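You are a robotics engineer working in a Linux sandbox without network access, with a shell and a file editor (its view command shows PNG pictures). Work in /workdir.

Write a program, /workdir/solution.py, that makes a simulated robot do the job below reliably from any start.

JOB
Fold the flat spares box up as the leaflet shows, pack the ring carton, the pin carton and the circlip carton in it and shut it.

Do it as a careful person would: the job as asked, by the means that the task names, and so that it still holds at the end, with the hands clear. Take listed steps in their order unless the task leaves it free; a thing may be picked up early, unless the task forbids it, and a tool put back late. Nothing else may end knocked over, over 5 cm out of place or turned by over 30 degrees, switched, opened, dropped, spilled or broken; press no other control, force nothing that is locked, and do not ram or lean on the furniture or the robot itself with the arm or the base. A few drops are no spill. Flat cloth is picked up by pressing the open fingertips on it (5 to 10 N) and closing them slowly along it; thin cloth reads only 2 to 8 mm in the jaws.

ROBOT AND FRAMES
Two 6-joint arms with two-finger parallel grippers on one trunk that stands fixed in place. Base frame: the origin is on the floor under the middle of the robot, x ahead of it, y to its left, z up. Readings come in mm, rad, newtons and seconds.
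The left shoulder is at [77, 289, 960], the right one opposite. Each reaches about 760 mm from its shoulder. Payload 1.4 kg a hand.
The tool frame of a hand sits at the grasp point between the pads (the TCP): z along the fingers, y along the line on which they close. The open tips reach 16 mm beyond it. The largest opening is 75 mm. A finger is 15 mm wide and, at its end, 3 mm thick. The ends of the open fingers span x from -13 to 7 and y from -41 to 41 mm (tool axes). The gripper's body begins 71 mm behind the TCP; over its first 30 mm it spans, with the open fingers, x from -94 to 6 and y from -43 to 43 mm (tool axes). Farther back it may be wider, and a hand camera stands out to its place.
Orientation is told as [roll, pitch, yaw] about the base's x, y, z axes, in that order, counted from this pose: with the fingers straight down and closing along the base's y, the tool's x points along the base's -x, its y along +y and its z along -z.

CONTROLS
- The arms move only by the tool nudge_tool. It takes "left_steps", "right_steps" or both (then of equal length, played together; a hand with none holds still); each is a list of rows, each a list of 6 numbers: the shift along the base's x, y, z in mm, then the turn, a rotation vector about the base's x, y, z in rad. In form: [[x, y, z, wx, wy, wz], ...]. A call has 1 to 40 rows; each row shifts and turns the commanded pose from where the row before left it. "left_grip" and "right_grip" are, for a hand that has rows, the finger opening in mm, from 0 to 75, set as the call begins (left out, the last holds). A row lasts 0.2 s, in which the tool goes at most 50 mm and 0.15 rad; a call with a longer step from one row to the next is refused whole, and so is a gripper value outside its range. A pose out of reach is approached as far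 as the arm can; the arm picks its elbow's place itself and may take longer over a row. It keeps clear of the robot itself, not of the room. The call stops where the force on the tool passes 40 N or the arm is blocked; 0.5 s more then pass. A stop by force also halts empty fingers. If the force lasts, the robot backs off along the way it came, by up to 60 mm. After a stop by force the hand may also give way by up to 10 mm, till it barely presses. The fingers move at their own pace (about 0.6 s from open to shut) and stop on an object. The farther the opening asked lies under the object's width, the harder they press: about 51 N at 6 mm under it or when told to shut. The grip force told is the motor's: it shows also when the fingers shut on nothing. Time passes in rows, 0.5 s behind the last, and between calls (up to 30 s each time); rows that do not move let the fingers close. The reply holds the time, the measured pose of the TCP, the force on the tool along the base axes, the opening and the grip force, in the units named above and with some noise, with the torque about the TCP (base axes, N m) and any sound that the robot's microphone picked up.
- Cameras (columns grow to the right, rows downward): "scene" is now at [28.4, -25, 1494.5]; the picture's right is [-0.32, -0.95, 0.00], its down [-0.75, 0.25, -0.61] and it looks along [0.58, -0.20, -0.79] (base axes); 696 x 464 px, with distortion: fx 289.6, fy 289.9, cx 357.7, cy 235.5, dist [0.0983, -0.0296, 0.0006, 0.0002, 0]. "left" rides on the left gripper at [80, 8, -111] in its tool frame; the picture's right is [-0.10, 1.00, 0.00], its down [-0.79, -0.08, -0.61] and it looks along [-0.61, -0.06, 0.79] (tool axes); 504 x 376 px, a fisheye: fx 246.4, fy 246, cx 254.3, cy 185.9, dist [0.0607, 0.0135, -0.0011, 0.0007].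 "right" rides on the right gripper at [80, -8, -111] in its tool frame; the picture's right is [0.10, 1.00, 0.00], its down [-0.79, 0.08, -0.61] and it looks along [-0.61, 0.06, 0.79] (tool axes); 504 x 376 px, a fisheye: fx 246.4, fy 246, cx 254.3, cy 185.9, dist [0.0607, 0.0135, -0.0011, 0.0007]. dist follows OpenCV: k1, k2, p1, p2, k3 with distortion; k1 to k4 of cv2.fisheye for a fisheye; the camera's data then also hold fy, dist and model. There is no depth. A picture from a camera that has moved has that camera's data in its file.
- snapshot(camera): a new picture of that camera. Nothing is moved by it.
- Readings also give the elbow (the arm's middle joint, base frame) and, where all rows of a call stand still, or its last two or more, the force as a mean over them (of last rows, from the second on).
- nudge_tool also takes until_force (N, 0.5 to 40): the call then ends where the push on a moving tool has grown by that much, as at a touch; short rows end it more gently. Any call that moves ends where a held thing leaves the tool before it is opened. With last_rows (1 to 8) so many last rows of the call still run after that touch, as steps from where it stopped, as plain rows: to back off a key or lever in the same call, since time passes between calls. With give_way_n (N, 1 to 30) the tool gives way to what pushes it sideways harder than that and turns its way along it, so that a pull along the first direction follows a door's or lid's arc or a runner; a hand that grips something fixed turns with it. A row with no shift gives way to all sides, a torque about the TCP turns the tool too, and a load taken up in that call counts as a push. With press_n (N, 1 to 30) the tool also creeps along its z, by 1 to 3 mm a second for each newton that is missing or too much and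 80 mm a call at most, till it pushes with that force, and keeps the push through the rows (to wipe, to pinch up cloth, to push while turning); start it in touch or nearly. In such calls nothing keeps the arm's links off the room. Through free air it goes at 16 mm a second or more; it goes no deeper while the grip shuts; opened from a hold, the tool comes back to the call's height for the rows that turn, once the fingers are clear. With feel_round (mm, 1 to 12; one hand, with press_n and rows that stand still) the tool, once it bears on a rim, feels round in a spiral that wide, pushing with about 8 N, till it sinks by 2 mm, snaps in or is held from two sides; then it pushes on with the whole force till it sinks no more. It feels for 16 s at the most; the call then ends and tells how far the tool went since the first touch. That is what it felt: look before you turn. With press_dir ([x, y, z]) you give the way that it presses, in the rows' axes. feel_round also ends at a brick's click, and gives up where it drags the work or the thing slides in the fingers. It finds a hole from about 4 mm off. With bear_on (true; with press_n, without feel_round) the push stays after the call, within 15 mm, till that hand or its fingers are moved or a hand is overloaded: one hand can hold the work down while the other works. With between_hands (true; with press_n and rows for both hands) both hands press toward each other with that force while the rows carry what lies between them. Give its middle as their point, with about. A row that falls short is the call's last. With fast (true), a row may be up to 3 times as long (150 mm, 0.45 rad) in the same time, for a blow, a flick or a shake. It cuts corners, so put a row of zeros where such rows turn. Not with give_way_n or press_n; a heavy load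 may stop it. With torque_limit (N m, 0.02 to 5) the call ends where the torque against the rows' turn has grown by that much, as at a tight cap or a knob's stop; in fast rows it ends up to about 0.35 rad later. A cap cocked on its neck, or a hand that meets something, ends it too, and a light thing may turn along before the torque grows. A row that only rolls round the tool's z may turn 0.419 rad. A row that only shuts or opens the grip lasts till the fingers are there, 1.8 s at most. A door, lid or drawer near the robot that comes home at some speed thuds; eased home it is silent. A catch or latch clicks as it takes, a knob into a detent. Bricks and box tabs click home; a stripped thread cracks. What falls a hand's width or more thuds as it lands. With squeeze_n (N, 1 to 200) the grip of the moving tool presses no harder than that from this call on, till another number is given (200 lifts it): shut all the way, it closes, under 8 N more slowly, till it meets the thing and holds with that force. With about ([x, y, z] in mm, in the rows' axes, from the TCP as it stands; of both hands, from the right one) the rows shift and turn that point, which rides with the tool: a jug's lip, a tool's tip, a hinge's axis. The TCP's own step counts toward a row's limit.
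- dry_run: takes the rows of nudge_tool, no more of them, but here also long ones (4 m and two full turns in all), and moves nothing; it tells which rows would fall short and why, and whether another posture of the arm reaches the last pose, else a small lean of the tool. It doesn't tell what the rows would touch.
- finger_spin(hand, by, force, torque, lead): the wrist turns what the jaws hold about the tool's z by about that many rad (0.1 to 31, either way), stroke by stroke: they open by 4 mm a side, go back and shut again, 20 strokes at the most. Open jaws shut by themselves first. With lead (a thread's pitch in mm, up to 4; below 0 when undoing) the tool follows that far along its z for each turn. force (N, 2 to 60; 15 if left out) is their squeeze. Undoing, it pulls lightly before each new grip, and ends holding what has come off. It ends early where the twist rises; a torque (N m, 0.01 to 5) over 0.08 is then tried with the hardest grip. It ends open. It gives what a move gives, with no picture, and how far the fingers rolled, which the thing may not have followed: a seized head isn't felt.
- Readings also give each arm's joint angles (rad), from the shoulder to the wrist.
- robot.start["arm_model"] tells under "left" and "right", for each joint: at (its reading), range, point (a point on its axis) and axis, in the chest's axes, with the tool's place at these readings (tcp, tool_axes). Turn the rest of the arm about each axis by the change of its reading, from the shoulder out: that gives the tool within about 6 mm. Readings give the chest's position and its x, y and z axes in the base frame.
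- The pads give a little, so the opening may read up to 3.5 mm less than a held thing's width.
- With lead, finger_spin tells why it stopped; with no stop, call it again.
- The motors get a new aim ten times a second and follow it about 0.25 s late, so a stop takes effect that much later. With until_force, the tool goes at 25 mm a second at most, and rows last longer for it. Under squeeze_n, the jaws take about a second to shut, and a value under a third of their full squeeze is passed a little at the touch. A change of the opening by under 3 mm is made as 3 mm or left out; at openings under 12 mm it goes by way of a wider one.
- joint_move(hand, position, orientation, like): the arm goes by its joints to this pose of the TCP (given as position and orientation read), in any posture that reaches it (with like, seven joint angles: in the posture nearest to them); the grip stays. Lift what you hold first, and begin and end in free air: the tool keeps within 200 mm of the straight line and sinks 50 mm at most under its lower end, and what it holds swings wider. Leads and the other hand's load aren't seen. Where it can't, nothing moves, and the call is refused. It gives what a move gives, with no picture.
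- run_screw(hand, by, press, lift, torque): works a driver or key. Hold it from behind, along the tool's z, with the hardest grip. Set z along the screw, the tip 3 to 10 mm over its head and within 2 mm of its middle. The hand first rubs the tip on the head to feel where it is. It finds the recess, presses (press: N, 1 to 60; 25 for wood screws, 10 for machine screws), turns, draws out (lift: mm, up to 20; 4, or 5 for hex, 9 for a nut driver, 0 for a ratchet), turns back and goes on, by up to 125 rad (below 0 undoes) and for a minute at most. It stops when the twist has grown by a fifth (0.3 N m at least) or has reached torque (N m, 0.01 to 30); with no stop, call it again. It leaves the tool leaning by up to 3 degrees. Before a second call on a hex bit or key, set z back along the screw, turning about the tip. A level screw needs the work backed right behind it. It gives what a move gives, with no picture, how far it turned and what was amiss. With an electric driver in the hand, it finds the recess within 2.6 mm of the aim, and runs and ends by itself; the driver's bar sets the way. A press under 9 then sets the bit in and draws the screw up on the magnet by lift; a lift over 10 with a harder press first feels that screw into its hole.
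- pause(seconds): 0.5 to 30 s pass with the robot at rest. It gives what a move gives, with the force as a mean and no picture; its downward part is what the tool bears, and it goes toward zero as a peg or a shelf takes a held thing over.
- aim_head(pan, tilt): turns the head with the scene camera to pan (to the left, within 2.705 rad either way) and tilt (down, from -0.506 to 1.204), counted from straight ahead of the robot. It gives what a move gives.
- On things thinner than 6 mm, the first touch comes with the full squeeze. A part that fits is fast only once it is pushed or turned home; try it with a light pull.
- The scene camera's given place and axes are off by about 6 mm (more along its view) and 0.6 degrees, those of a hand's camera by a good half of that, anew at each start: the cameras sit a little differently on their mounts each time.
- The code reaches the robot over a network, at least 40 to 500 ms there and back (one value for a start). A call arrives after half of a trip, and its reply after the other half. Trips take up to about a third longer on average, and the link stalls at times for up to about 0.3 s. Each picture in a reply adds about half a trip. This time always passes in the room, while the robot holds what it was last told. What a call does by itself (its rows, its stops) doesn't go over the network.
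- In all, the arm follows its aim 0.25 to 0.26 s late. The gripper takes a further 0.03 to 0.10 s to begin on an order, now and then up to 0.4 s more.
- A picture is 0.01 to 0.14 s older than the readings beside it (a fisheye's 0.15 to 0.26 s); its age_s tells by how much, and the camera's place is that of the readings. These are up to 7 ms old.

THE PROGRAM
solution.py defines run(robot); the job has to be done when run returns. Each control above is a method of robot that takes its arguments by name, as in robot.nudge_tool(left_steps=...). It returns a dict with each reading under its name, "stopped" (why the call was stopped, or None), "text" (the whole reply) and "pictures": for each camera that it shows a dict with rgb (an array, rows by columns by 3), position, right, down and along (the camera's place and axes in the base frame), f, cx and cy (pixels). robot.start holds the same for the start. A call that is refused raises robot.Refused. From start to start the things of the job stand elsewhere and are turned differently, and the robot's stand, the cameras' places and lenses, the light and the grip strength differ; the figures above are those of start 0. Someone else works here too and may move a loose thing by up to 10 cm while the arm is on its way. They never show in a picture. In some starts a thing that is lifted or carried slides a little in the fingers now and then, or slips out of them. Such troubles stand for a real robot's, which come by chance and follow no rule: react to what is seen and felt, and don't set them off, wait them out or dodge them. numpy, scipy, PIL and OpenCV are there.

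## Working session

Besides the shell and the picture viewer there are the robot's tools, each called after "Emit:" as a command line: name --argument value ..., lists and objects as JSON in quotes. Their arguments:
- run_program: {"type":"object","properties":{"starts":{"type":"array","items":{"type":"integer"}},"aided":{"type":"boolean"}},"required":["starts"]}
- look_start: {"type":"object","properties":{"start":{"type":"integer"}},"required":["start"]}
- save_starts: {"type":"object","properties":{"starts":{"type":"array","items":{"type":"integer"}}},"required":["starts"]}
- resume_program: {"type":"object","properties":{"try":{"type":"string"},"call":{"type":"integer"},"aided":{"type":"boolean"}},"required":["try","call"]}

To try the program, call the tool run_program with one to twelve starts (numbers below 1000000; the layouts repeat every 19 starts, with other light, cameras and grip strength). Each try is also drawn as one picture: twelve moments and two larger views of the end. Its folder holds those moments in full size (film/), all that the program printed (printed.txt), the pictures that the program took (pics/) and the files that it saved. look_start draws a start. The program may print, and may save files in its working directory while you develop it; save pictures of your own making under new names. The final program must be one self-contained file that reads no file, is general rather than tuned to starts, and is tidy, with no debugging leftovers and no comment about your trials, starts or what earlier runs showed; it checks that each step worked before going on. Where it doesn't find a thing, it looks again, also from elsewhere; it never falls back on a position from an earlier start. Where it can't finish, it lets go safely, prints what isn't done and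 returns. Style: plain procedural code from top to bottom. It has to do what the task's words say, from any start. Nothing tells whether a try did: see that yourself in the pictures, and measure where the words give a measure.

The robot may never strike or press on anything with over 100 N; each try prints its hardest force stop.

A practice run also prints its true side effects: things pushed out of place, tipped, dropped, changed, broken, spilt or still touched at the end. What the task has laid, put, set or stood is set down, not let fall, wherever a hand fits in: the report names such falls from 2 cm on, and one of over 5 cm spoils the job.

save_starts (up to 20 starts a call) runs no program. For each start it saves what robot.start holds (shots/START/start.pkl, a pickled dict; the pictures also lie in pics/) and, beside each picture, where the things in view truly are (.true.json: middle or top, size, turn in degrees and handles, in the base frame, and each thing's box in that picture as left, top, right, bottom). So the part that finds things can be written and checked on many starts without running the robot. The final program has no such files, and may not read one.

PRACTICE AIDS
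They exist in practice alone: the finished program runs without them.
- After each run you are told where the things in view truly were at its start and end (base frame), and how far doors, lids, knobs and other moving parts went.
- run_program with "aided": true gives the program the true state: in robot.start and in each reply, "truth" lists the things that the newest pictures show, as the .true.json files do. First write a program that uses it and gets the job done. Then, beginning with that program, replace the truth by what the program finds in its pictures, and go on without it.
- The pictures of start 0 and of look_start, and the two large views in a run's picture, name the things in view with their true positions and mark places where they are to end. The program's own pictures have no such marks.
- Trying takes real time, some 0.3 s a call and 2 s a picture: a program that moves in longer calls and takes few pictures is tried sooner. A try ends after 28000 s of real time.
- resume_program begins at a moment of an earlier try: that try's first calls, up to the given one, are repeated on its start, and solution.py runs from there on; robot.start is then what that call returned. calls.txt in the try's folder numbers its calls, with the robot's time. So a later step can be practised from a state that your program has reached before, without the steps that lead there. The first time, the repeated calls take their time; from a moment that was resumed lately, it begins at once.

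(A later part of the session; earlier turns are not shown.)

```bash
cd /workdir; cat src/a_base.py src/b_state.py
```

```text
"""Folds a flat mailer box, packs three cartons in it and shuts it.

Lengths are in mm and angles in rad unless a name says otherwise. A pose is a
pair (position, rotation matrix) in the robot's base frame. The box frame has
its origin in the middle of the floor panel, u along the creases of the front
and back walls, v toward the lid and w up.
"""
from types import SimpleNamespace

import cv2
import numpy as np
from scipy.spatial.transform import Rotation

HANDS = ("left", "right")
OTHER = {"left": "right", "right": "left"}
EX, EY, EZ = np.eye(3)
DOWN = np.diag([-1.0, 1.0, -1.0])
DEG = np.pi / 180


class Failed(Exception):
    """A step of the job could not be done."""


# ---------------------------------------------------------------- geometry

def unit(v):
    v = np.asarray(v, float)
    return v / np.maximum(np.linalg.norm(v, axis=-1, keepdims=True), 1e-12)


def turn(rotvec):
    return Rotation.from_rotvec(rotvec).as_matrix()


def turn_between(start, end):
    return Rotation.from_matrix(end @ np.swapaxes(start, -1, -2)).as_rotvec()


def spin(axis, angle):
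    """Rotation matrices about base axis 0, 1 or 2."""
    angle = np.asarray(angle, float)
    i, j = (axis + 1) % 3, (axis + 2) % 3
    m = np.zeros(angle.shape + (3, 3))
    m[..., axis, axis] = 1
    m[..., i, i] = m[..., j, j] = np.cos(angle)
    m[..., j, i] = np.sin(angle)
    m[..., i, j] = -np.sin(angle)
    return m


def place(pose, points):
    return np.asarray(points, float) @ pose[1].T + pose[0]


def local(pose, points):
    return (np.asarray(points, float) - pose[0]) @ pose[1]


def turned(rot, points):
    return np.einsum("...ij,nj->...ni", rot, points)


def heading_of(way):
    return np.arctan2(way[1], way[0])


def between(table, at):
    """Rows of a table at fractional indices."""
    return np.stack([np.interp(at, np.arange(len(table)), column) for column in table.T], -1)


def wrap(angle):
    return (angle + np.pi) % (2 * np.pi) - np.pi


def project(lens, pose, points):
    """Pixels of base-frame points for a camera at pose."""
    q = local(pose, points)
    d = lens["dist"]
    if lens["model"] == "fisheye":
        r = np.hypot(q[..., 0], q[..., 1])
        angle = np.minimum(np.arctan2(r, q[..., 2]), 1.9)
        t = angle ** 2
        scale = angle * (1 + t * (d[0] + t * (d[1] + t * (d[2] + t * d[3])))) / np.maximum(r, 1e-9)
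        x, y = q[..., 0] * scale, q[..., 1] * scale
    else:
        depth = np.maximum(q[..., 2], 1.0)
        a, b = q[..., 0] / depth, q[..., 1] / depth
        t = np.minimum(a * a + b * b, 3.0)
        k = 1 + t * (d[0] + t * (d[1] + t * d[4]))
        x = a * k + 2 * d[2] * a * b + d[3] * (t + 2 * a * a)
        y = b * k + 2 * d[3] * a * b + d[2] * (t + 2 * b * b)
    return np.stack([lens["f"] * x + lens["cx"], lens["fy"] * y + lens["cy"]], -1)


def told_pose(picture):
    u, _, vt = np.linalg.svd(np.array([picture[k] for k in ("right", "down", "along")], float).T)
    return np.array(picture["position"], float), u @ vt


# ---------------------------------------------------------------- the arms

ARM_BASE = {"left": np.array([60.0, 300.0, 960.0]), "right": np.array([60.0, -300.0, 960.0])}
SHOULDER, UPPER_ARM, WRIST_DROP = 20.0, 264.0, 74.0
FOREARM = np.array([245.0, 0.0, 60.0])
WRIST_IN_TOOL = np.array([-44.0, 0.0, -166.3])
JOINT_LOW = np.array([-2.5, -1.536, 0.035, -1.536, -1.536, -2.059])
JOINT_HIGH = np.array([2.5, 2.059, 3.054, 1.536, 1.536, 2.059])
LINK_MASS = np.array([1.3, 0.95, 0.45, 0.4, 0.75])


def chain(hand, q):
    """Tool position and rotation, and a point on and the axis of each joint."""
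    q = np.asarray(q, float)
    yaw = spin(2, q[..., 0])
    fore = q[..., 1] + q[..., 2] - np.pi / 2
    pitch = yaw @ spin(1, fore + q[..., 3] - np.pi / 2)
    side = pitch @ spin(0, q[..., 4])
    rot = side @ spin(2, q[..., 5]) @ DOWN
    shoulder = ARM_BASE[hand] + yaw[..., 0] * SHOULDER
    elbow = shoulder + (yaw @ spin(1, q[..., 1]))[..., 2] * UPPER_ARM
    knuckle = elbow + yaw @ spin(1, fore) @ FOREARM
    wrist = knuckle - pitch[..., 2] * WRIST_DROP
    points = np.stack([ARM_BASE[hand] + 0 * wrist, shoulder, elbow, knuckle, wrist, wrist], -2)
    axes = np.stack([yaw[..., 2], yaw[..., 1], yaw[..., 1], yaw[..., 1], pitch[..., 0], side[..., 2]], -2)
    return wrist - rot @ WRIST_IN_TOOL, rot, points, axes


def solve_joints(hand, position, rot):
    """Joint angles for tool poses, and how far (rad) they stay inside their ranges."""
    wrist = position + rot @ WRIST_IN_TOOL - ARM_BASE[hand]
    q0 = np.arctan2(wrist[..., 1], wrist[..., 0])
    m = spin(2, -q0) @ rot @ DOWN
    q4 = -np.arcsin(np.clip(m[..., 1, 2], -1, 1))
    pitch = np.arctan2(m[..., 0, 2], m[..., 2, 2])
    q5 = np.arctan2(m[..., 1, 0], m[..., 1, 1])
    r = np.hypot(wrist[..., 0], wrist[..., 1]) - SHOULDER + WRIST_DROP * np.sin(pitch)
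    z = wrist[..., 2] + WRIST_DROP * np.cos(pitch)
    fore = np.linalg.norm(FOREARM)
    cos_bend = (r * r + z * z - UPPER_ARM ** 2 - fore ** 2) / (2 * UPPER_ARM * fore)
    bend = np.arccos(np.clip(cos_bend, -1, 1))
    q1 = np.arctan2(r, z) - np.arctan2(fore * np.sin(bend), UPPER_ARM + fore * np.cos(bend))
    q2 = bend + np.arctan2(FOREARM[2], FOREARM[0])
    q = np.stack([q0, q1, q2, pitch - q1 - q2 + np.pi, q4, q5], -1)
    room = np.minimum(q - JOINT_LOW, JOINT_HIGH - q).min(-1)
    return q, np.minimum(room, bend - 0.2 - np.maximum(cos_bend - 1, 0) * 3)


def gravity_load(hand, q):
    """Rough torque (N m) of the arm's weight about each joint."""
    tool, _, points, axes = chain(hand, q)
    ends = np.concatenate([points[..., 1:5, :], (0.75 * points[..., 5, :] + 0.25 * tool)[..., None, :],
                           (0.45 * points[..., 5, :] + 0.55 * tool)[..., None, :]], -2)
    middles = (ends[..., :-1, :] + ends[..., 1:, :]) / 2
    lever = middles[..., None, :, :] - points[..., :, None, :]
    carried = np.arange(1, 6)[None, :] >= np.arange(6)[:, None]
    moment = (lever * (carried * LINK_MASS)[..., None]).sum(-2)
    return -9.81e-3 * (moment[..., 1] * axes[..., 0] - moment[..., 0] * axes[..., 1])


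def twist_matrix(points, axes, at):
    """Shift and turn of the point at for a unit turn about each axis."""
    return np.vstack([np.cross(axes, at - points).T, axes.T])


# The hand, in tool axes. A finger is a claw: rows give z, its x from and to, and its thickness.
FINGER = np.array([[16, -5, 6, 2.5], [8, -11, 6.7, 3.5], [0, -18, 7.3, 6], [-10, -27, 8, 8.5], [-22, -37, 9, 12],
                   [-40, -55, 10.5, 19], [-50, -75, 11.5, 24], [-62, -94, 12, 25]])
TIP = np.array([0.5, 0.0, 16.0])


def finger_points(opening, side):
    z = np.array([16, 12, 8, 4, 0, -5, -10, -16, -22, -28, -34, -40, -45, -50, -56, -62.0])
    back, front, thick = (np.interp(-z, -FINGER[:, 0], FINGER[:, k]) for k in (1, 2, 3))
    return np.array([[x, side * (opening / 2 + y), z[i]] for i in range(len(z))
                     for x in np.linspace(back[i], front[i], 2 + int((front[i] - back[i]) / 25))
                     for y in (0, thick[i])])


def grid_points(xs, ys, zs):
    return np.stack(np.meshgrid(xs, ys, zs), -1).reshape(-1, 3).astype(float)


PALM = grid_points(np.linspace(-94, 15, 5), np.linspace(-48, 48, 5), [-63, -92])
BARREL = np.array([[-44 + 32 * np.cos(a), 32 * np.sin(a), z]
                   for a in np.arange(8) * np.pi / 4 for z in (-120, -160, -195)])
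CAMERA_BODY = np.vstack([grid_points([68, 108], [-25, 25], [-102, -142]), grid_points([15, 40], [-6, 6], [-120])])


def hand_parts(opening):
    return [finger_points(opening, 1), finger_points(opening, -1), PALM, BARREL, CAMERA_BODY]


# ---------------------------------------------------------------- the box

HALF_CARD = 1.5
WALL_U, WALL_V, WALL_H = 96.5, 71.5, 48.1


def mirrored(half):
    return half + [(-u, v) for u, v in half[::-1]]


def box_panels():
    """Name, parent, a point of its crease, the way it extends from there, and its flat outline."""
    panels = [("floor", None, (0, 0), (0, 0), mirrored([(96.5, -71.5), (96.5, 71.5)]))]
    for s, tag in ((-1, "-"), (1, "+")):
        side = [(96.5, -68.3), (144.6, -68.3), (144.6, 68.3), (96.5, 68.3)]
        front = [(99.8, -68.3), (99.8, -126.8), (132, -126.8), (142.7, -107), (142.7, -68.3)]
        back = [(99.8, 68.3), (142.4, 68.3), (142.4, 105), (132.2, 124), (99.8, 124)]
        panels += [("side" + tag, "floor", (s * 96.5, 0), (s, 0), [(s * u, v) for u, v in side]),
                   ("front ear" + tag, "side" + tag, (0, -68.3), (0, -1), [(s * u, v) for u, v in front]),
                   ("back ear" + tag, "side" + tag, (0, 68.3), (0, 1), [(s * u, v) for u, v in back])]
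    panels += [("front", "floor", (0, -71.5), (0, -1), mirrored([(97.8, -119.6), (97.8, -71.5)])),
               ("rim", "front", (0, -119.6), (0, -1), mirrored([(94, -126.6), (94, -119.6)])),
               ("inner", "rim", (0, -126.6), (0, -1), mirrored([(91, -170.6), (94, -126.6)])),
               ("back", "floor", (0, 71.5), (0, 1), mirrored([(96, 71.5), (96, 119.6)])),
               ("lid", "back", (0, 119.6), (0, 1), mirrored([(92, 119.6), (92, 252.6)])),
               ("flap", "lid", (0, 252.6), (0, 1), mirrored([(86, 252.6), (75.5, 292)]))]
    wing = [(92, 127), (104, 130.5), (112, 138.3), (122, 152.3), (131.4, 171), (131.4, 231), (92, 245)]
    for s, tag in ((-1, "-"), (1, "+")):
        panels.append(("wing" + tag, "lid", (s * 92, 0), (s, 0), [(s * u, v) for u, v in wing]))
    names = [p[0] for p in panels]
    made = []
    for name, parent, point, way, outline in panels:
        corners = np.array(outline, float)
        ahead = np.roll(corners, -1, 0) - corners
        normals = unit(ahead[:, ::-1] * [1, -1])
        normals *= np.sign(((corners - corners.mean(0)) * normals).sum(1))[:, None]
        index = len(made)
        made.append(SimpleNamespace(
            name=name, parent=names.index(parent) if parent else -1, point=np.array([*point, 0.0]),
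            way=np.array([*way, 0.0]), axis=np.cross([*way, 0.0], EZ), corners=corners, normals=normals,
            limits=(corners * normals).sum(1),
            line=(made[names.index(parent)].line + [index]) if parent else []))
    return made


PANELS = box_panels()
INDEX = {p.name: i for i, p in enumerate(PANELS)}
TAG = {-1: "-", 1: "+"}
FRONT_PANELS = ("front", "rim", "inner", "front ear-", "front ear+")
LOCKED_PANELS = FRONT_PANELS + ("side-", "side+")
MOVED_BY = np.array([[k in p.line for k in range(1, len(PANELS))] for p in PANELS])


def panel_poses(box, folds):
    """Pose of every panel's flat coordinates; folds has the crease angle of each panel but the floor."""
    poses = [box]
    for panel, angle in zip(PANELS[1:], folds):
        rot = turn(panel.axis * angle)
        parent = poses[panel.parent]
        poses.append((place(parent, panel.point - rot @ panel.point), parent[1] @ rot))
    return poses


def outside(panel, flat_points):
    """How far points of a panel's plane lie outside its outline (below 0: inside)."""
    beyond = panel.normals @ flat_points[..., :2].reshape(-1, 2).T - panel.limits[:, None]
    return beyond.max(0).reshape(flat_points.shape[:-1])


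def panel_distance(panel, pose, points):
    q = local(pose, points)
    return np.sqrt(np.maximum(outside(panel, q), 0) ** 2 + q[..., 2] ** 2) - HALF_CARD


def ray_depths(poses, eye, points, grow=0.0):
    """For each panel, where the rays from eye meet it, as a share of the way to points."""
    depths = np.full((len(PANELS), len(points)), np.inf)
    for k, (panel, pose) in enumerate(zip(PANELS, poses)):
        start = local(pose, eye)
        way = (points - eye) @ pose[1]
        share = -start[2] / np.where(np.abs(way[:, 2]) < 1e-9, 1e-9, way[:, 2])
        hit = (share > 0) & (outside(panel, start + way * share[:, None]) < grow)
        depths[k, hit] = share[hit]
    return depths


def outline_samples(step=5.0):
    """Points on the panels' edges: panel, place, outward normal, and whether the edge is a crease."""
    rows = []
    for k, panel in enumerate(PANELS):
        for a, b, normal in zip(panel.corners, np.roll(panel.corners, -1, 0), panel.normals):
            length = np.linalg.norm(b - a)
            beyond = (a + b) / 2 + 0.5 * normal
            own = k > 0 and outside(PANELS[panel.parent], beyond) < 0
            if any(c.parent == k and outside(c, beyond) < 0 for c in PANELS) or length < 9:
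                continue
            for s in np.linspace(3, length - 3, max(2, int(length / step))):
                p = a + (b - a) * s / length
                if panel.name == "inner" and normal[1] < -0.9:
                    if min(abs(abs(p[0]) - 35.5), abs(abs(p[0]) - 68.5)) < 3:
                        continue
                    p = p - [0, 3.1 * (35.5 < abs(p[0]) < 68.5)]
                rows.append([k, *p, 0, *normal, 0, own])
    rows = np.array(rows)
    return SimpleNamespace(panel=rows[:, 0].astype(int), at=rows[:, 1:4], normal=rows[:, 4:7], crease=rows[:, 7] > 0)


EDGES = outline_samples()

# ---------------------------------------------------------------- what is known
# One Kalman filter holds the box's pose, its crease angles, the head camera's error and, for each
# arm, the errors that lie between its motors' readings and its true hand and camera.

FOLDS, HEAD = slice(6, 20), slice(20, 26)
STAND = [0, 1, 5]  # the box's x, y and yaw
JOINT_TERMS = 7
ARM_SPREAD = np.concatenate([
    [.015, .015, .015, .04, .04, .04], [.002, .002, .002, .003, .003, .003], [.008] * 6, [.008] * 6,
    [0, .001, .002, .01, .02, .02], [.002, .001, .001, .002, .002, .003], [0, 0, 0, .003, .003, .003],
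    [3, 3, 3, .006, .006, .006], [2.5, 2.5, 2.5, .005, .005, .005]]) + 1e-6
ARM = {hand: slice(26 + i * len(ARM_SPREAD), 26 + (i + 1) * len(ARM_SPREAD)) for i, hand in enumerate(HANDS)}
HOME_JOINTS = np.array([0.0, 0.5, 1.6, 0.8, 0.0, 0.0])
TABLE_GUESS = 740.0
JOINT_LAG = np.array([.007, .006, .016, .016, .014, .013])
LAG_PER_LOAD = np.array([0, .0019, 0, .003, 0, 0])
JOINT_STIFFNESS = np.array([80.0, 80.0, 80.0, 10.0, 10.0, 10.0])  # N m per rad between aim and reading
JOINT_FLEX = np.array([.0006, .0006, .0012, .008, .009, .009])     # rad per N m between reading and link


def told_tool(reply, hand):
    rot = Rotation.from_euler("xyz", reply[hand + "_orientation"]).as_matrix() @ DOWN
    return np.array(reply[hand + "_position"], float), rot


def new_job(robot):
    start = robot.start
    spread = np.concatenate([[1, 1, 15, 1e-4, 1e-4, 1e-2], [1e-3] * 14, [4, 4, 6, .008, .008, .008],
                             ARM_SPREAD, ARM_SPREAD])
    job = SimpleNamespace(robot=robot, x=np.zeros(len(spread)), cov=np.diag(spread ** 2), arms={}, reply=start,
                          cartons={}, packed={}, leaflet=(np.array([3000.0, 0, 0]), np.eye(3)), table=None,
                          footing=None,
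                          clicks=0, locked=False, random=np.random.default_rng(0), variety=0.0, tried=[])
    job.x[2] = TABLE_GUESS + HALF_CARD
    for hand in HANDS:
        tool = told_tool(start, hand)
        camera = told_pose(start["pictures"][hand])
        q = solve_joints(hand, *tool)[0]
        job.arms[hand] = SimpleNamespace(
            q=q, aim=q.copy(), way=np.zeros(6), opening=start[hand + "_grip_width"], lost=0.001,
            mount=(local(tool, camera[0]), tool[1].T @ camera[1]), lag_scale=np.ones(6), holds=None,
            hold_aim=None, gripping=False, asked=75.0, load=None)
    return job


def box_pose(x):
    return x[:3].copy(), spin(2, x[5]) @ spin(1, x[4]) @ spin(0, x[3])


def in_box(job, point):
    return place(box_pose(job.x), point)


def box_heading(job, way):
    """Base-frame heading of a level direction of the box frame."""
    return job.x[5] + heading_of(way)


def table_height(job):
    return job.x[2] - HALF_CARD


def present_panels(job):
    return panel_poses(box_pose(job.x), job.x[FOLDS])


def folded(job, angles):
    """The panels' poses with some creases at other angles."""
    return panel_poses(box_pose(job.x), [angles.get(p.name, now) for p, now in zip(PANELS[1:], job.x[FOLDS])])


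def fold(job, name):
    return job.x[FOLDS][INDEX[name] - 1]


def expect(job, name, angle, spread):
    """Tells the filter that a crease has been moved."""
    i = FOLDS.start + INDEX[name] - 1
    job.x[i] = angle
    job.cov[i, :] = job.cov[:, i] = 0
    job.cov[i, i] = spread ** 2


def expect_curl(job, angle, spread):
    """Tells the filter the angle between the front and the inner wall, which the rim's two creases share."""
    share = np.interp(angle, [0, 60 * DEG, np.pi], [0, 52 * DEG, 78 * DEG])
    expect(job, "rim", share, spread)
    expect(job, "inner", angle - share, 4 * DEG)


def crease_spreads(job):
    return np.sqrt(np.diag(job.cov)[FOLDS])


def doubt(job, creases, spread):
    """Tells the filter that creases (panel indices) may have given, but for those that the tabs have locked."""
    i = [FOLDS.start + k - 1 for k in creases if not (job.locked and PANELS[k].name in LOCKED_PANELS)]
    job.cov[i, i] += spread ** 2


def loosen(job, shift=0.0, folds=0.0):
    """Tells the filter that the box may have slid and its bent creases may have crept."""
    job.cov[STAND, STAND] += (shift * np.array([1, 1, 1 / 120])) ** 2
    doubt(job, 1 + np.flatnonzero(np.abs(job.x[FOLDS]) > 3 * DEG), folds)


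def twin(job):
    """A copy of the job whose filter may be changed freely."""
    return SimpleNamespace(**{**vars(job), "x": job.x.copy(), "cov": job.cov.copy()})


def joint_terms(hand, q, way):
    """What each joint's error is made of: a constant, a wandering rest, runout, sag and play."""
    load = gravity_load(hand, q)
    one = np.ones_like(load)
    return np.stack([one, one, np.sin(q - HOME_JOINTS), np.cos(q - HOME_JOINTS) - 1,
                     load - [0, 7, 5, 0.4, 0, 0], way * one, np.tanh(load / 0.05)], -2)


def arm_errors(job, hand):
    values = job.x[ARM[hand]].reshape(-1, 6)
    return values[:JOINT_TERMS], values[JOINT_TERMS], values[JOINT_TERMS + 1]


def true_chain(job, hand, q, way):
    joints, foot, _ = arm_errors(job, hand)
    position, rot, points, axes = chain(hand, q + (joint_terms(hand, q, way) * joints).sum(-2))
    lean = (ARM_BASE[hand] + foot[:3], turn(foot[3:]))
    return (place(lean, position - ARM_BASE[hand]), lean[1] @ rot,
            place(lean, points - ARM_BASE[hand]), axes @ lean[1].T)


def joint_lag(job, hand, q):
    """How far each joint stays behind its aim through friction."""
    return (JOINT_LAG + LAG_PER_LOAD * np.abs(gravity_load(hand, q))) * job.arms[hand].lag_scale


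def joint_strain(job, hand):
    """The torque (N m) with which each joint pushes, beyond what friction explains."""
    arm = job.arms[hand]
    lag = 1.2 * joint_lag(job, hand, arm.q)
    return JOINT_STIFFNESS * (arm.aim - arm.q - np.clip(arm.aim - arm.q, -lag, lag))


def tool_pose(job, hand):
    arm = job.arms[hand]
    return true_chain(job, hand, arm.q - JOINT_FLEX * joint_strain(job, hand), arm.way)[:2]


def tip_place(job, hand, tip=TIP):
    return place(tool_pose(job, hand), tip)


def motor_joints(job, hand, position, rot):
    """The joint readings at which the true hand has these poses, and their room to the joints' ends."""
    joints, foot, _ = arm_errors(job, hand)
    lean = (ARM_BASE[hand] + foot[:3], turn(foot[3:]))
    true, room = solve_joints(hand, local(lean, position) + ARM_BASE[hand], lean[1].T @ rot)
    q = true - joints[0]
    q = true - (joint_terms(hand, q, 0.0) * joints).sum(-2)
    bend = q[..., 2] - np.arctan2(FOREARM[2], FOREARM[0])
    spare_reach = (UPPER_ARM + np.linalg.norm(FOREARM)) * (np.cos(0.1) - np.cos(bend / 2))
    slack = np.min([np.minimum(q - JOINT_LOW, JOINT_HIGH - q).min(-1), bend - 0.2, spare_reach / 100], 0)
    return q, np.where(room < -0.1, room, slack)


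def camera_mount(job, hand):
    mount, error = job.arms[hand].mount, arm_errors(job, hand)[2]
    return mount[0] + error[:3], turn(error[3:]) @ mount[1]


def camera_state(job, name, picture):
    """The camera's true pose, and how a change of the filter's state shifts and turns it."""
    told = told_pose(picture)
    slope = np.zeros((6, len(job.x)))
    if name == "scene":
        error = job.x[HEAD]
        slope[:, HEAD] = np.kron(np.eye(2), told[1])
        return (place(told, error[:3]), told[1] @ turn(error[3:])), slope
    arm = job.arms[name]
    rot = told[1] @ arm.mount[1].T
    q = solve_joints(name, told[0] - rot @ arm.mount[0], rot)[0]
    position, rot, points, axes = true_chain(job, name, q, arm.way)
    mount = camera_mount(job, name)
    eye = place((position, rot), mount[0])
    twist = twist_matrix(points, axes, eye)
    foot = np.hstack([np.eye(6)[:, :3], twist_matrix(ARM_BASE[name], np.eye(3), eye)])
    slope[:, ARM[name]] = np.hstack([twist * term for term in joint_terms(name, q, arm.way)]
                                    + [foot, np.kron(np.eye(2), rot)])
    return (eye, rot @ mount[1]), slope


def absorb(job, slope, prior, change, posterior):
    """Takes into the filter what a fit found out about the quantities slope @ state."""
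    gain = np.linalg.solve(prior, slope @ job.cov).T
    job.x = job.x + gain @ change
    job.cov = job.cov - gain @ (prior - posterior) @ gain.T
    job.cov = (job.cov + job.cov.T) / 2


def take_reply(job, reply):
    job.reply = reply
    job.clicks += sum(line.count("click") for line in reply["text"].splitlines() if line.startswith("heard"))
    for hand in HANDS:
        arm = job.arms[hand]
        q = solve_joints(hand, *told_tool(reply, hand))[0]
        keep = np.exp(-np.linalg.norm(q - arm.q) ** 1.5 / 0.8)
        i = np.arange(6, 12) + ARM[hand].start
        job.x[i] *= keep
        job.cov[i, :] *= keep
        job.cov[:, i] *= keep
        job.cov[i, i] += (1 - keep ** 2) * ARM_SPREAD[6:12] ** 2
        arm.q, arm.opening = q, reply[hand + "_grip_width"]


def arm_shapes(job, hand):
    """Point clouds whose hulls cover the hand and the arm's links."""
    arm = job.arms[hand]
    position, rot, points, axes = true_chain(job, hand, arm.q, arm.way)
    ball = unit(grid_points([-1, 0, 1], [-1, 0, 1], [-1, 0, 1]))
    links = [np.concatenate([a + (b - a) * s + ball * radius for s in np.linspace(0, 1, 4)])
             for a, b, radius in ((points[0] - [0, 0, 60], points[1], 60), (points[1], points[2], 58),
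                                  (points[2], points[3], 62), (points[3], points[4], 62),
                                  (points[4], points[4] + 80 * axes[4], 38))]
    return [place((position, rot), part) for part in hand_parts(arm.opening)] + links
```

```bash
cd /workdir; cat src/e_motion.py src/g_survey.py
```

```text
# ---------------------------------------------------------------- moving

ROW_SHIFT, ROW_TURN = 46.0, 0.14
MOST_LEAD = 84.0  # how far the motors' aim may lie beyond the hand before the arm counts as blocked


def lead_size(leads):
    """A lead counts for more if it is upward."""
    return np.linalg.norm(leads + 20 * EZ, axis=-1)


def lead_joints(job, hand, path):
    """Aims that make the joints follow path in spite of their friction, and the way each last went."""
    arm = job.arms[hand]
    lag = joint_lag(job, hand, path)
    play = arm_errors(job, hand)[0][5]
    before, way = arm.q + play * arm.way - JOINT_FLEX * joint_strain(job, hand), arm.way.copy()
    aims = []
    for q, dead in zip(path, lag):
        way = np.clip(way + (q - before) / 0.0015, -1, 1)
        aims.append(q + way * (dead - play))
        before = q
    return np.array(aims), way


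def rows_for(hand, aims):
    """Splits each step between aims so that no row is too long. Returns the number of rows for each step."""
    position, rot = chain(hand, aims)[:2]
    shift = np.linalg.norm(np.diff(position, axis=0), axis=1)
    angle = np.linalg.norm(turn_between(rot[:-1], rot[1:]), axis=1)
    return np.maximum(np.ceil(np.maximum(shift / ROW_SHIFT, angle / ROW_TURN) * 1.04), 1).astype(int)


def send(job, aims, grips=None, rest=0, **options):
    """Plays joint aims (the same number for each hand named). Returns why it stopped early, or None."""
    aims = {hand: np.vstack([job.arms[hand].aim, a, np.repeat(a[-1:], rest, 0)]) for hand, a in aims.items()}
    parts = np.max([rows_for(hand, a) for hand, a in aims.items()], 0)
    times = np.r_[0, np.concatenate([k + np.arange(1, n + 1) / n for k, n in enumerate(parts)])]
    for first in range(0, len(times) - 1, 40):
        call = dict(options)
        for hand in aims:
            some = between(aims[hand], times[first:first + 41])
            position, rot = chain(hand, some)[:2]
            rows = np.hstack([np.diff(position, axis=0), turn_between(rot[:-1], rot[1:])])
            call[hand + "_steps"] = rows.round(6).tolist()
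            if first == 0 and grips and grips.get(hand) is not None:
                call[hand + "_grip"] = job.arms[hand].asked = float(grips[hand])
            job.arms[hand].aim = some[-1]
        reply = job.robot.nudge_tool(**call)
        take_reply(job, reply)
        if reply["stopped"] or "out of reach" in reply["text"]:
            for hand in HANDS if reply["stopped"] else aims:
                job.arms[hand].aim, job.arms[hand].lost = job.arms[hand].q.copy(), 0.03
            return reply["stopped"] or "out of reach"
    return None


def within_lead(hand, q, aims, offsets, most=MOST_LEAD):
    """The aims with as much of the offsets as keeps them near enough to the joints q."""
    shares = np.linspace(1, 0, 26)[:, None, None]
    sizes = lead_size(chain(hand, aims + shares * offsets)[0] - chain(hand, q)[0])
    return aims + shares[np.argmax((sizes < most) | (shares[..., 0] == 0), 0), 0] * offsets


def follow(job, paths, grips=None, rest=0, free=False, pushes=None, beside=None, surge=0, **options):
    """Moves true hands through poses, one for each row. With free, nothing touches them at the end.

    Till the last rows, the pushes may take a lead that is greater by surge.
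    """
    aims, ways, starts = dict(beside or {}), {}, {}
    for hand, (positions, rots) in paths.items():
        q, room = motor_joints(job, hand, positions, rots)
        if room.min() < -0.03:
            raise Failed(f"the {hand} hand cannot reach where it is needed")
        aims[hand], ways[hand] = lead_joints(job, hand, q)
        if pushes and hand in pushes:
            most = MOST_LEAD + surge * np.clip(np.arange(len(q))[::-1] / 3, 0, 1)
            aims[hand] = within_lead(hand, q, aims[hand], push_offset(hand, q, pushes[hand]), most)
        aims[hand] = np.clip(aims[hand], JOINT_LOW + 0.005, JOINT_HIGH - 0.005)
        starts[hand] = np.vstack([job.arms[hand].q, q])
    stopped = send(job, aims, grips, rest, **options)
    for hand in paths:
        job.arms[hand].way = ways[hand]
        if free and not stopped:
            learn_lag(job, hand, starts[hand])
    return stopped


def learn_lag(job, hand, path):
    """After a free move, corrects the aim that the robot is thought to hold, by where the joints came to rest."""
    arm = job.arms[hand]
    went = np.array([(path[-1] - path[k]) * arm.way for k in range(max(len(path) - 4, 0), len(path) - 1)]).max(0)
    clear = went > 0.006 + 2 * (arm.lost > 0.01) * JOINT_LAG
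    lag = joint_lag(job, hand, arm.q)
    miss = (arm.aim - arm.q - arm.way * lag) * clear
    gain = arm.lost ** 2 / (arm.lost ** 2 + 0.003 ** 2)
    arm.aim = arm.aim - gain * miss
    arm.lag_scale = np.clip(arm.lag_scale + 0.08 * (1 - gain) * miss * arm.way / lag, 0.6, 1.6)
    arm.lost = np.hypot(np.sqrt(1 - gain * clear) * arm.lost, 0.0005)


def push_offset(hand, q, pushes):
    """How far beyond q the joints have to be aimed for the fingertips to press with these forces (N).

    Three more columns, if there are any, give a moment (N mm).
    """
    pushes = np.asarray(pushes, float)[..., None, :]
    position, rot, points, axes = chain(hand, q)
    torques = (np.cross(axes, (position + rot @ TIP)[..., None, :] - points) * pushes[..., :3]).sum(-1)
    if pushes.shape[-1] > 3:
        torques = torques + (axes * pushes[..., 3:]).sum(-1)
    return torques / 1000 * (1 / JOINT_STIFFNESS + JOINT_FLEX)


def line(start, end, step=25.0, tip=TIP, rows=None):
    """Poses from start (left out) to end that move the point tip along a straight line."""
    a, b = place(start, tip), place(end, tip)
    rotvec = turn_between(start[1], end[1])
    rows = rows or int(max(np.linalg.norm(b - a) / step, np.linalg.norm(rotvec) / min(step / 220, 0.11))) + 1
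    share = np.arange(1, rows + 1)[:, None] / rows
    rots = turn(share * rotvec) @ start[1]
    return a + share * (b - a) - rots @ tip, rots


def at_tip(point, rot, tip=TIP):
    return np.asarray(point, float) - rot @ tip, rot


def joined(*paths):
    return np.concatenate([p[0] for p in paths]), np.concatenate([p[1] for p in paths])


def settle(job, hand, pose, tip=TIP, within=1.2, tries=4):
    """Corrects a free hand till the point tip is where pose puts it."""
    for _ in range(tries):
        if np.linalg.norm(tip_place(job, hand, tip) - place(pose, tip)) < within:
            break
        follow(job, {hand: line(tool_pose(job, hand), pose, tip=tip, rows=1)}, free=True)


def slide(job, hand, pose, step=25.0, grip=None, tip=TIP, free=True, **options):
    return follow(job, {hand: line(tool_pose(job, hand), pose, step, tip)}, {hand: grip}, free=free, **options)


def through(job, hand, points, rot, tip, forces=None, brace=None, **options):
    """Takes the tool's point tip through points, one for each row, while the holding hand bears the forces brace."""
    points = np.asarray(points, float)
    path = (points - rot @ tip, np.broadcast_to(rot, (len(points), 3, 3)))
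    helper, beside = job.arms[OTHER[hand]], {}
    if brace is not None and helper.holds is not None:
        offsets = push_offset(OTHER[hand], helper.q, np.asarray(brace) * [-0.6, -0.6, 0])
        beside[OTHER[hand]] = within_lead(OTHER[hand], helper.q, helper.hold_aim, offsets, MOST_LEAD + 15)
    if follow(job, {hand: path}, pushes=None if forces is None else {hand: np.asarray(forces)}, beside=beside, **options):
        raise Failed(f"the {hand} hand was stopped at the box")


def wait(job, seconds):
    take_reply(job, job.robot.pause(seconds=seconds))


def shut_jaws(job, hand, squeeze):
    """Grips with a squeeze (N). Returns the opening."""
    arm = job.arms[hand]
    arm.gripping = True
    send(job, {hand: arm.aim[None]}, {hand: 0}, rest=8, squeeze_n=squeeze)
    return arm.opening


def open_jaws(job, hand, opening):
    arm = job.arms[hand]
    for _ in range(3):
        send(job, {hand: arm.aim[None]}, {hand: opening}, rest=2, squeeze_n=200)
        if arm.opening > opening - 6:
            arm.gripping, arm.load = False, None
            return
    raise Failed(f"the {hand} hand does not open")


def tool_choices(toward, tilts, leans, twists, sift=True):
    """Rotations whose fingertips tilt toward a heading and lean across it (degrees)."""
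    tilt, lean, twist = grid_points(tilts, leans, twists).T * DEG
    rots = spin(2, toward) @ spin(1, -tilt) @ spin(0, lean) @ spin(2, twist) @ DOWN
    return rots[rots[:, 2, 2] < -0.62] if sift else rots


def hand_rotation(heading, lean, lean_heading=None):
    """The fingers' tips lean toward lean_heading; upright, the camera looks toward heading."""
    lean_heading = heading if lean_heading is None else lean_heading
    return spin(2, lean_heading) @ spin(1, -np.asarray(lean)) @ spin(2, heading - np.asarray(lean_heading)) @ DOWN


def bearing(hand, point):
    return heading_of(point[:2] - ARM_BASE[hand][:2])


def park_pose(hand):
    side = np.sign(ARM_BASE[hand][1])
    return np.array([310.0, side * 380, 1040.0]), hand_rotation(side * 0.3, 0.33)


# ---------------------------------------------------------------- looking round

def take_view(job, name):
    return new_view(job, name, take_picture(job, name))


def look(job, name):
    """Takes a picture and corrects the filter by the box's edges in it."""
    view = take_view(job, name)
    fit_box(job, view)
    return view


def glance(job, hand):
    """Checks the box with a hand's camera, and with the other cameras too if anything is in doubt."""
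    loosen(job, 1.0, 0.5 * DEG)
    views, trial = [take_view(job, hand)], twin(job)
    fit_box(trial, views[0])
    if crease_spreads(job).max() > 6 * DEG or fit_share(views) < 0.75:
        views, trial = views + [take_view(job, name) for name in (OTHER[hand], "scene")], twin(job)
        read_creases(trial, views)
    if fit_share(views) < 0.65 and fit_share(views[2:]) < 0.85:
        raise Failed("the box does not look as it should")
    job.x, job.cov = trial.x, trial.cov


def aim_head(job, pan):
    take_reply(job, job.robot.aim_head(pan=float(pan), tilt=1.0))


def locate_box(job, near, reach, yaws):
    """Searches the head camera's pictures for the box. Returns the view that shows it."""
    for pan in (0.0, -0.5, 0.5):
        aim_head(job, heading_of(near) + pan)
        view, trial = take_view(job, "scene"), twin(job)
        score, x, y, yaw = find_box(job, view, near, reach, yaws)
        trial.x[STAND] = x, y, wrap(yaw)
        loosen(trial, shift=12)
        read_creases(trial, [view])
        if score > 0.3 and fit_share([view]) > 0.65:
            job.x, job.cov = trial.x, trial.cov
            return view
    raise Failed("the box was not found")


def look_again(job):
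    """With the hands parked, finds where the box is and how it is folded. Returns the head camera's view."""
    loosen(job, 4, 5 * DEG)
    aim_head(job, heading_of(job.x))
    views, trial = [take_view(job, name) for name in ("scene", *HANDS)], twin(job)
    read_creases(trial, views)
    doubt(trial, 1 + np.flatnonzero(crease_spreads(job) > 9 * DEG), 12 * DEG)
    read_creases(trial, views)
    if fit_share(views[:1]) > 0.85:
        job.x, job.cov = trial.x, trial.cov
    else:
        locate_box(job, job.x[:2], 200, job.x[5] + np.arange(-60, 61, 4) * DEG)
        read_creases(job, views)
    return views[0]


def view_pose(job, hand, target, distance, twist=0.0, sideways=0.0):
    """A clear pose from which the hand's camera sees target just beyond the fingertips, or None."""
    toward = bearing(hand, target)
    eye, axes = camera_mount(job, hand)
    for lean in np.arange(0, 1.0, 0.1):
        rot = hand_rotation(toward + twist, np.hypot(lean, sideways), toward + np.arctan2(sideways, lean))
        position = target - rot @ (eye + distance * unit(axes @ [0, -0.2, 1]))
        position[2] = max(position[2], job.x[2] + 75)
        q, room = motor_joints(job, hand, position, rot)
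        if room > 0.12 and hand_gaps(job, hand, q[None], WIDE, present_panels(job))[1][0] > 25:
            return position, rot
    return None


def calibrate(job, hand):
    """Looks at the flat blank from several postures, which shows the arm's and the camera's errors."""
    fingers = 0
    for twist, sideways, distance in ((0, 0, 300), (0.9, 0.3, 260), (-0.9, -0.3, 260), (0, 0, 235)):
        pose = view_pose(job, hand, in_box(job, [0, 30, 0]), distance, twist, sideways)
        if pose is None:
            continue
        travel(job, hand, pose, WIDE)
        wait(job, 0.5)
        picture = take_picture(job, hand)
        if fingers < 2:
            fingers += fit_fingers(job, hand, picture)
        view, trial = new_view(job, hand, picture), twin(job)
        fit_box(trial, view)
        if fit_share([view]) > 0.7:
            job.x, job.cov = trial.x, trial.cov
        else:
            park(job, hand)
            look_again(job)
    park(job, hand)


def note_cartons(job, view, names):
    """Notes where a view shows these cartons. Returns those that it does not show."""
    return [name for name in names if not find_carton(job, view, name, np.array([420.0, 0, 0]), 480)]


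def search_cartons(job, names):
    """Looks for cartons with the head, then with the hands' cameras. Returns those that were not found."""
    for pan in (-0.4, 0.3):
        if names:
            aim_head(job, pan)
            names = note_cartons(job, look(job, "scene"), names)
    aim_head(job, heading_of(job.x))
    for hand, x, y in (("right", 270, -120), ("right", 480, -120), ("left", 270, 150), ("left", 480, 150)):
        pose = view_pose(job, hand, np.array([x, y, job.x[2]]), 330) if names else None
        if pose is not None:
            travel(job, hand, pose, WIDE)
            names = note_cartons(job, look(job, hand), names)
            park(job, hand)
    return names


def survey(job):
    """Finds the blank, the leaflet, the table and the cartons, and the errors of the arms and cameras."""
    paths = {hand: line(tool_pose(job, hand), park_pose(hand), rows=12) for hand in HANDS}
    follow(job, paths, {hand: WIDE for hand in HANDS}, free=True)
    view = locate_box(job, np.array([400.0, 80.0]), 400, np.arange(0, 360, 4) * DEG)
    for pan in (0.7, -0.3):
        if find_leaflet(job, view):
            break
        aim_head(job, pan)
        view = look(job, "scene")
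    for hand in HANDS:
        calibrate(job, hand)
    aim_head(job, heading_of(job.x))
    view = look(job, "scene")
    find_leaflet(job, view)
    find_table(job, view)
    search_cartons(job, note_cartons(job, view, CARTON_SIZE))
    note_footing(job)
```

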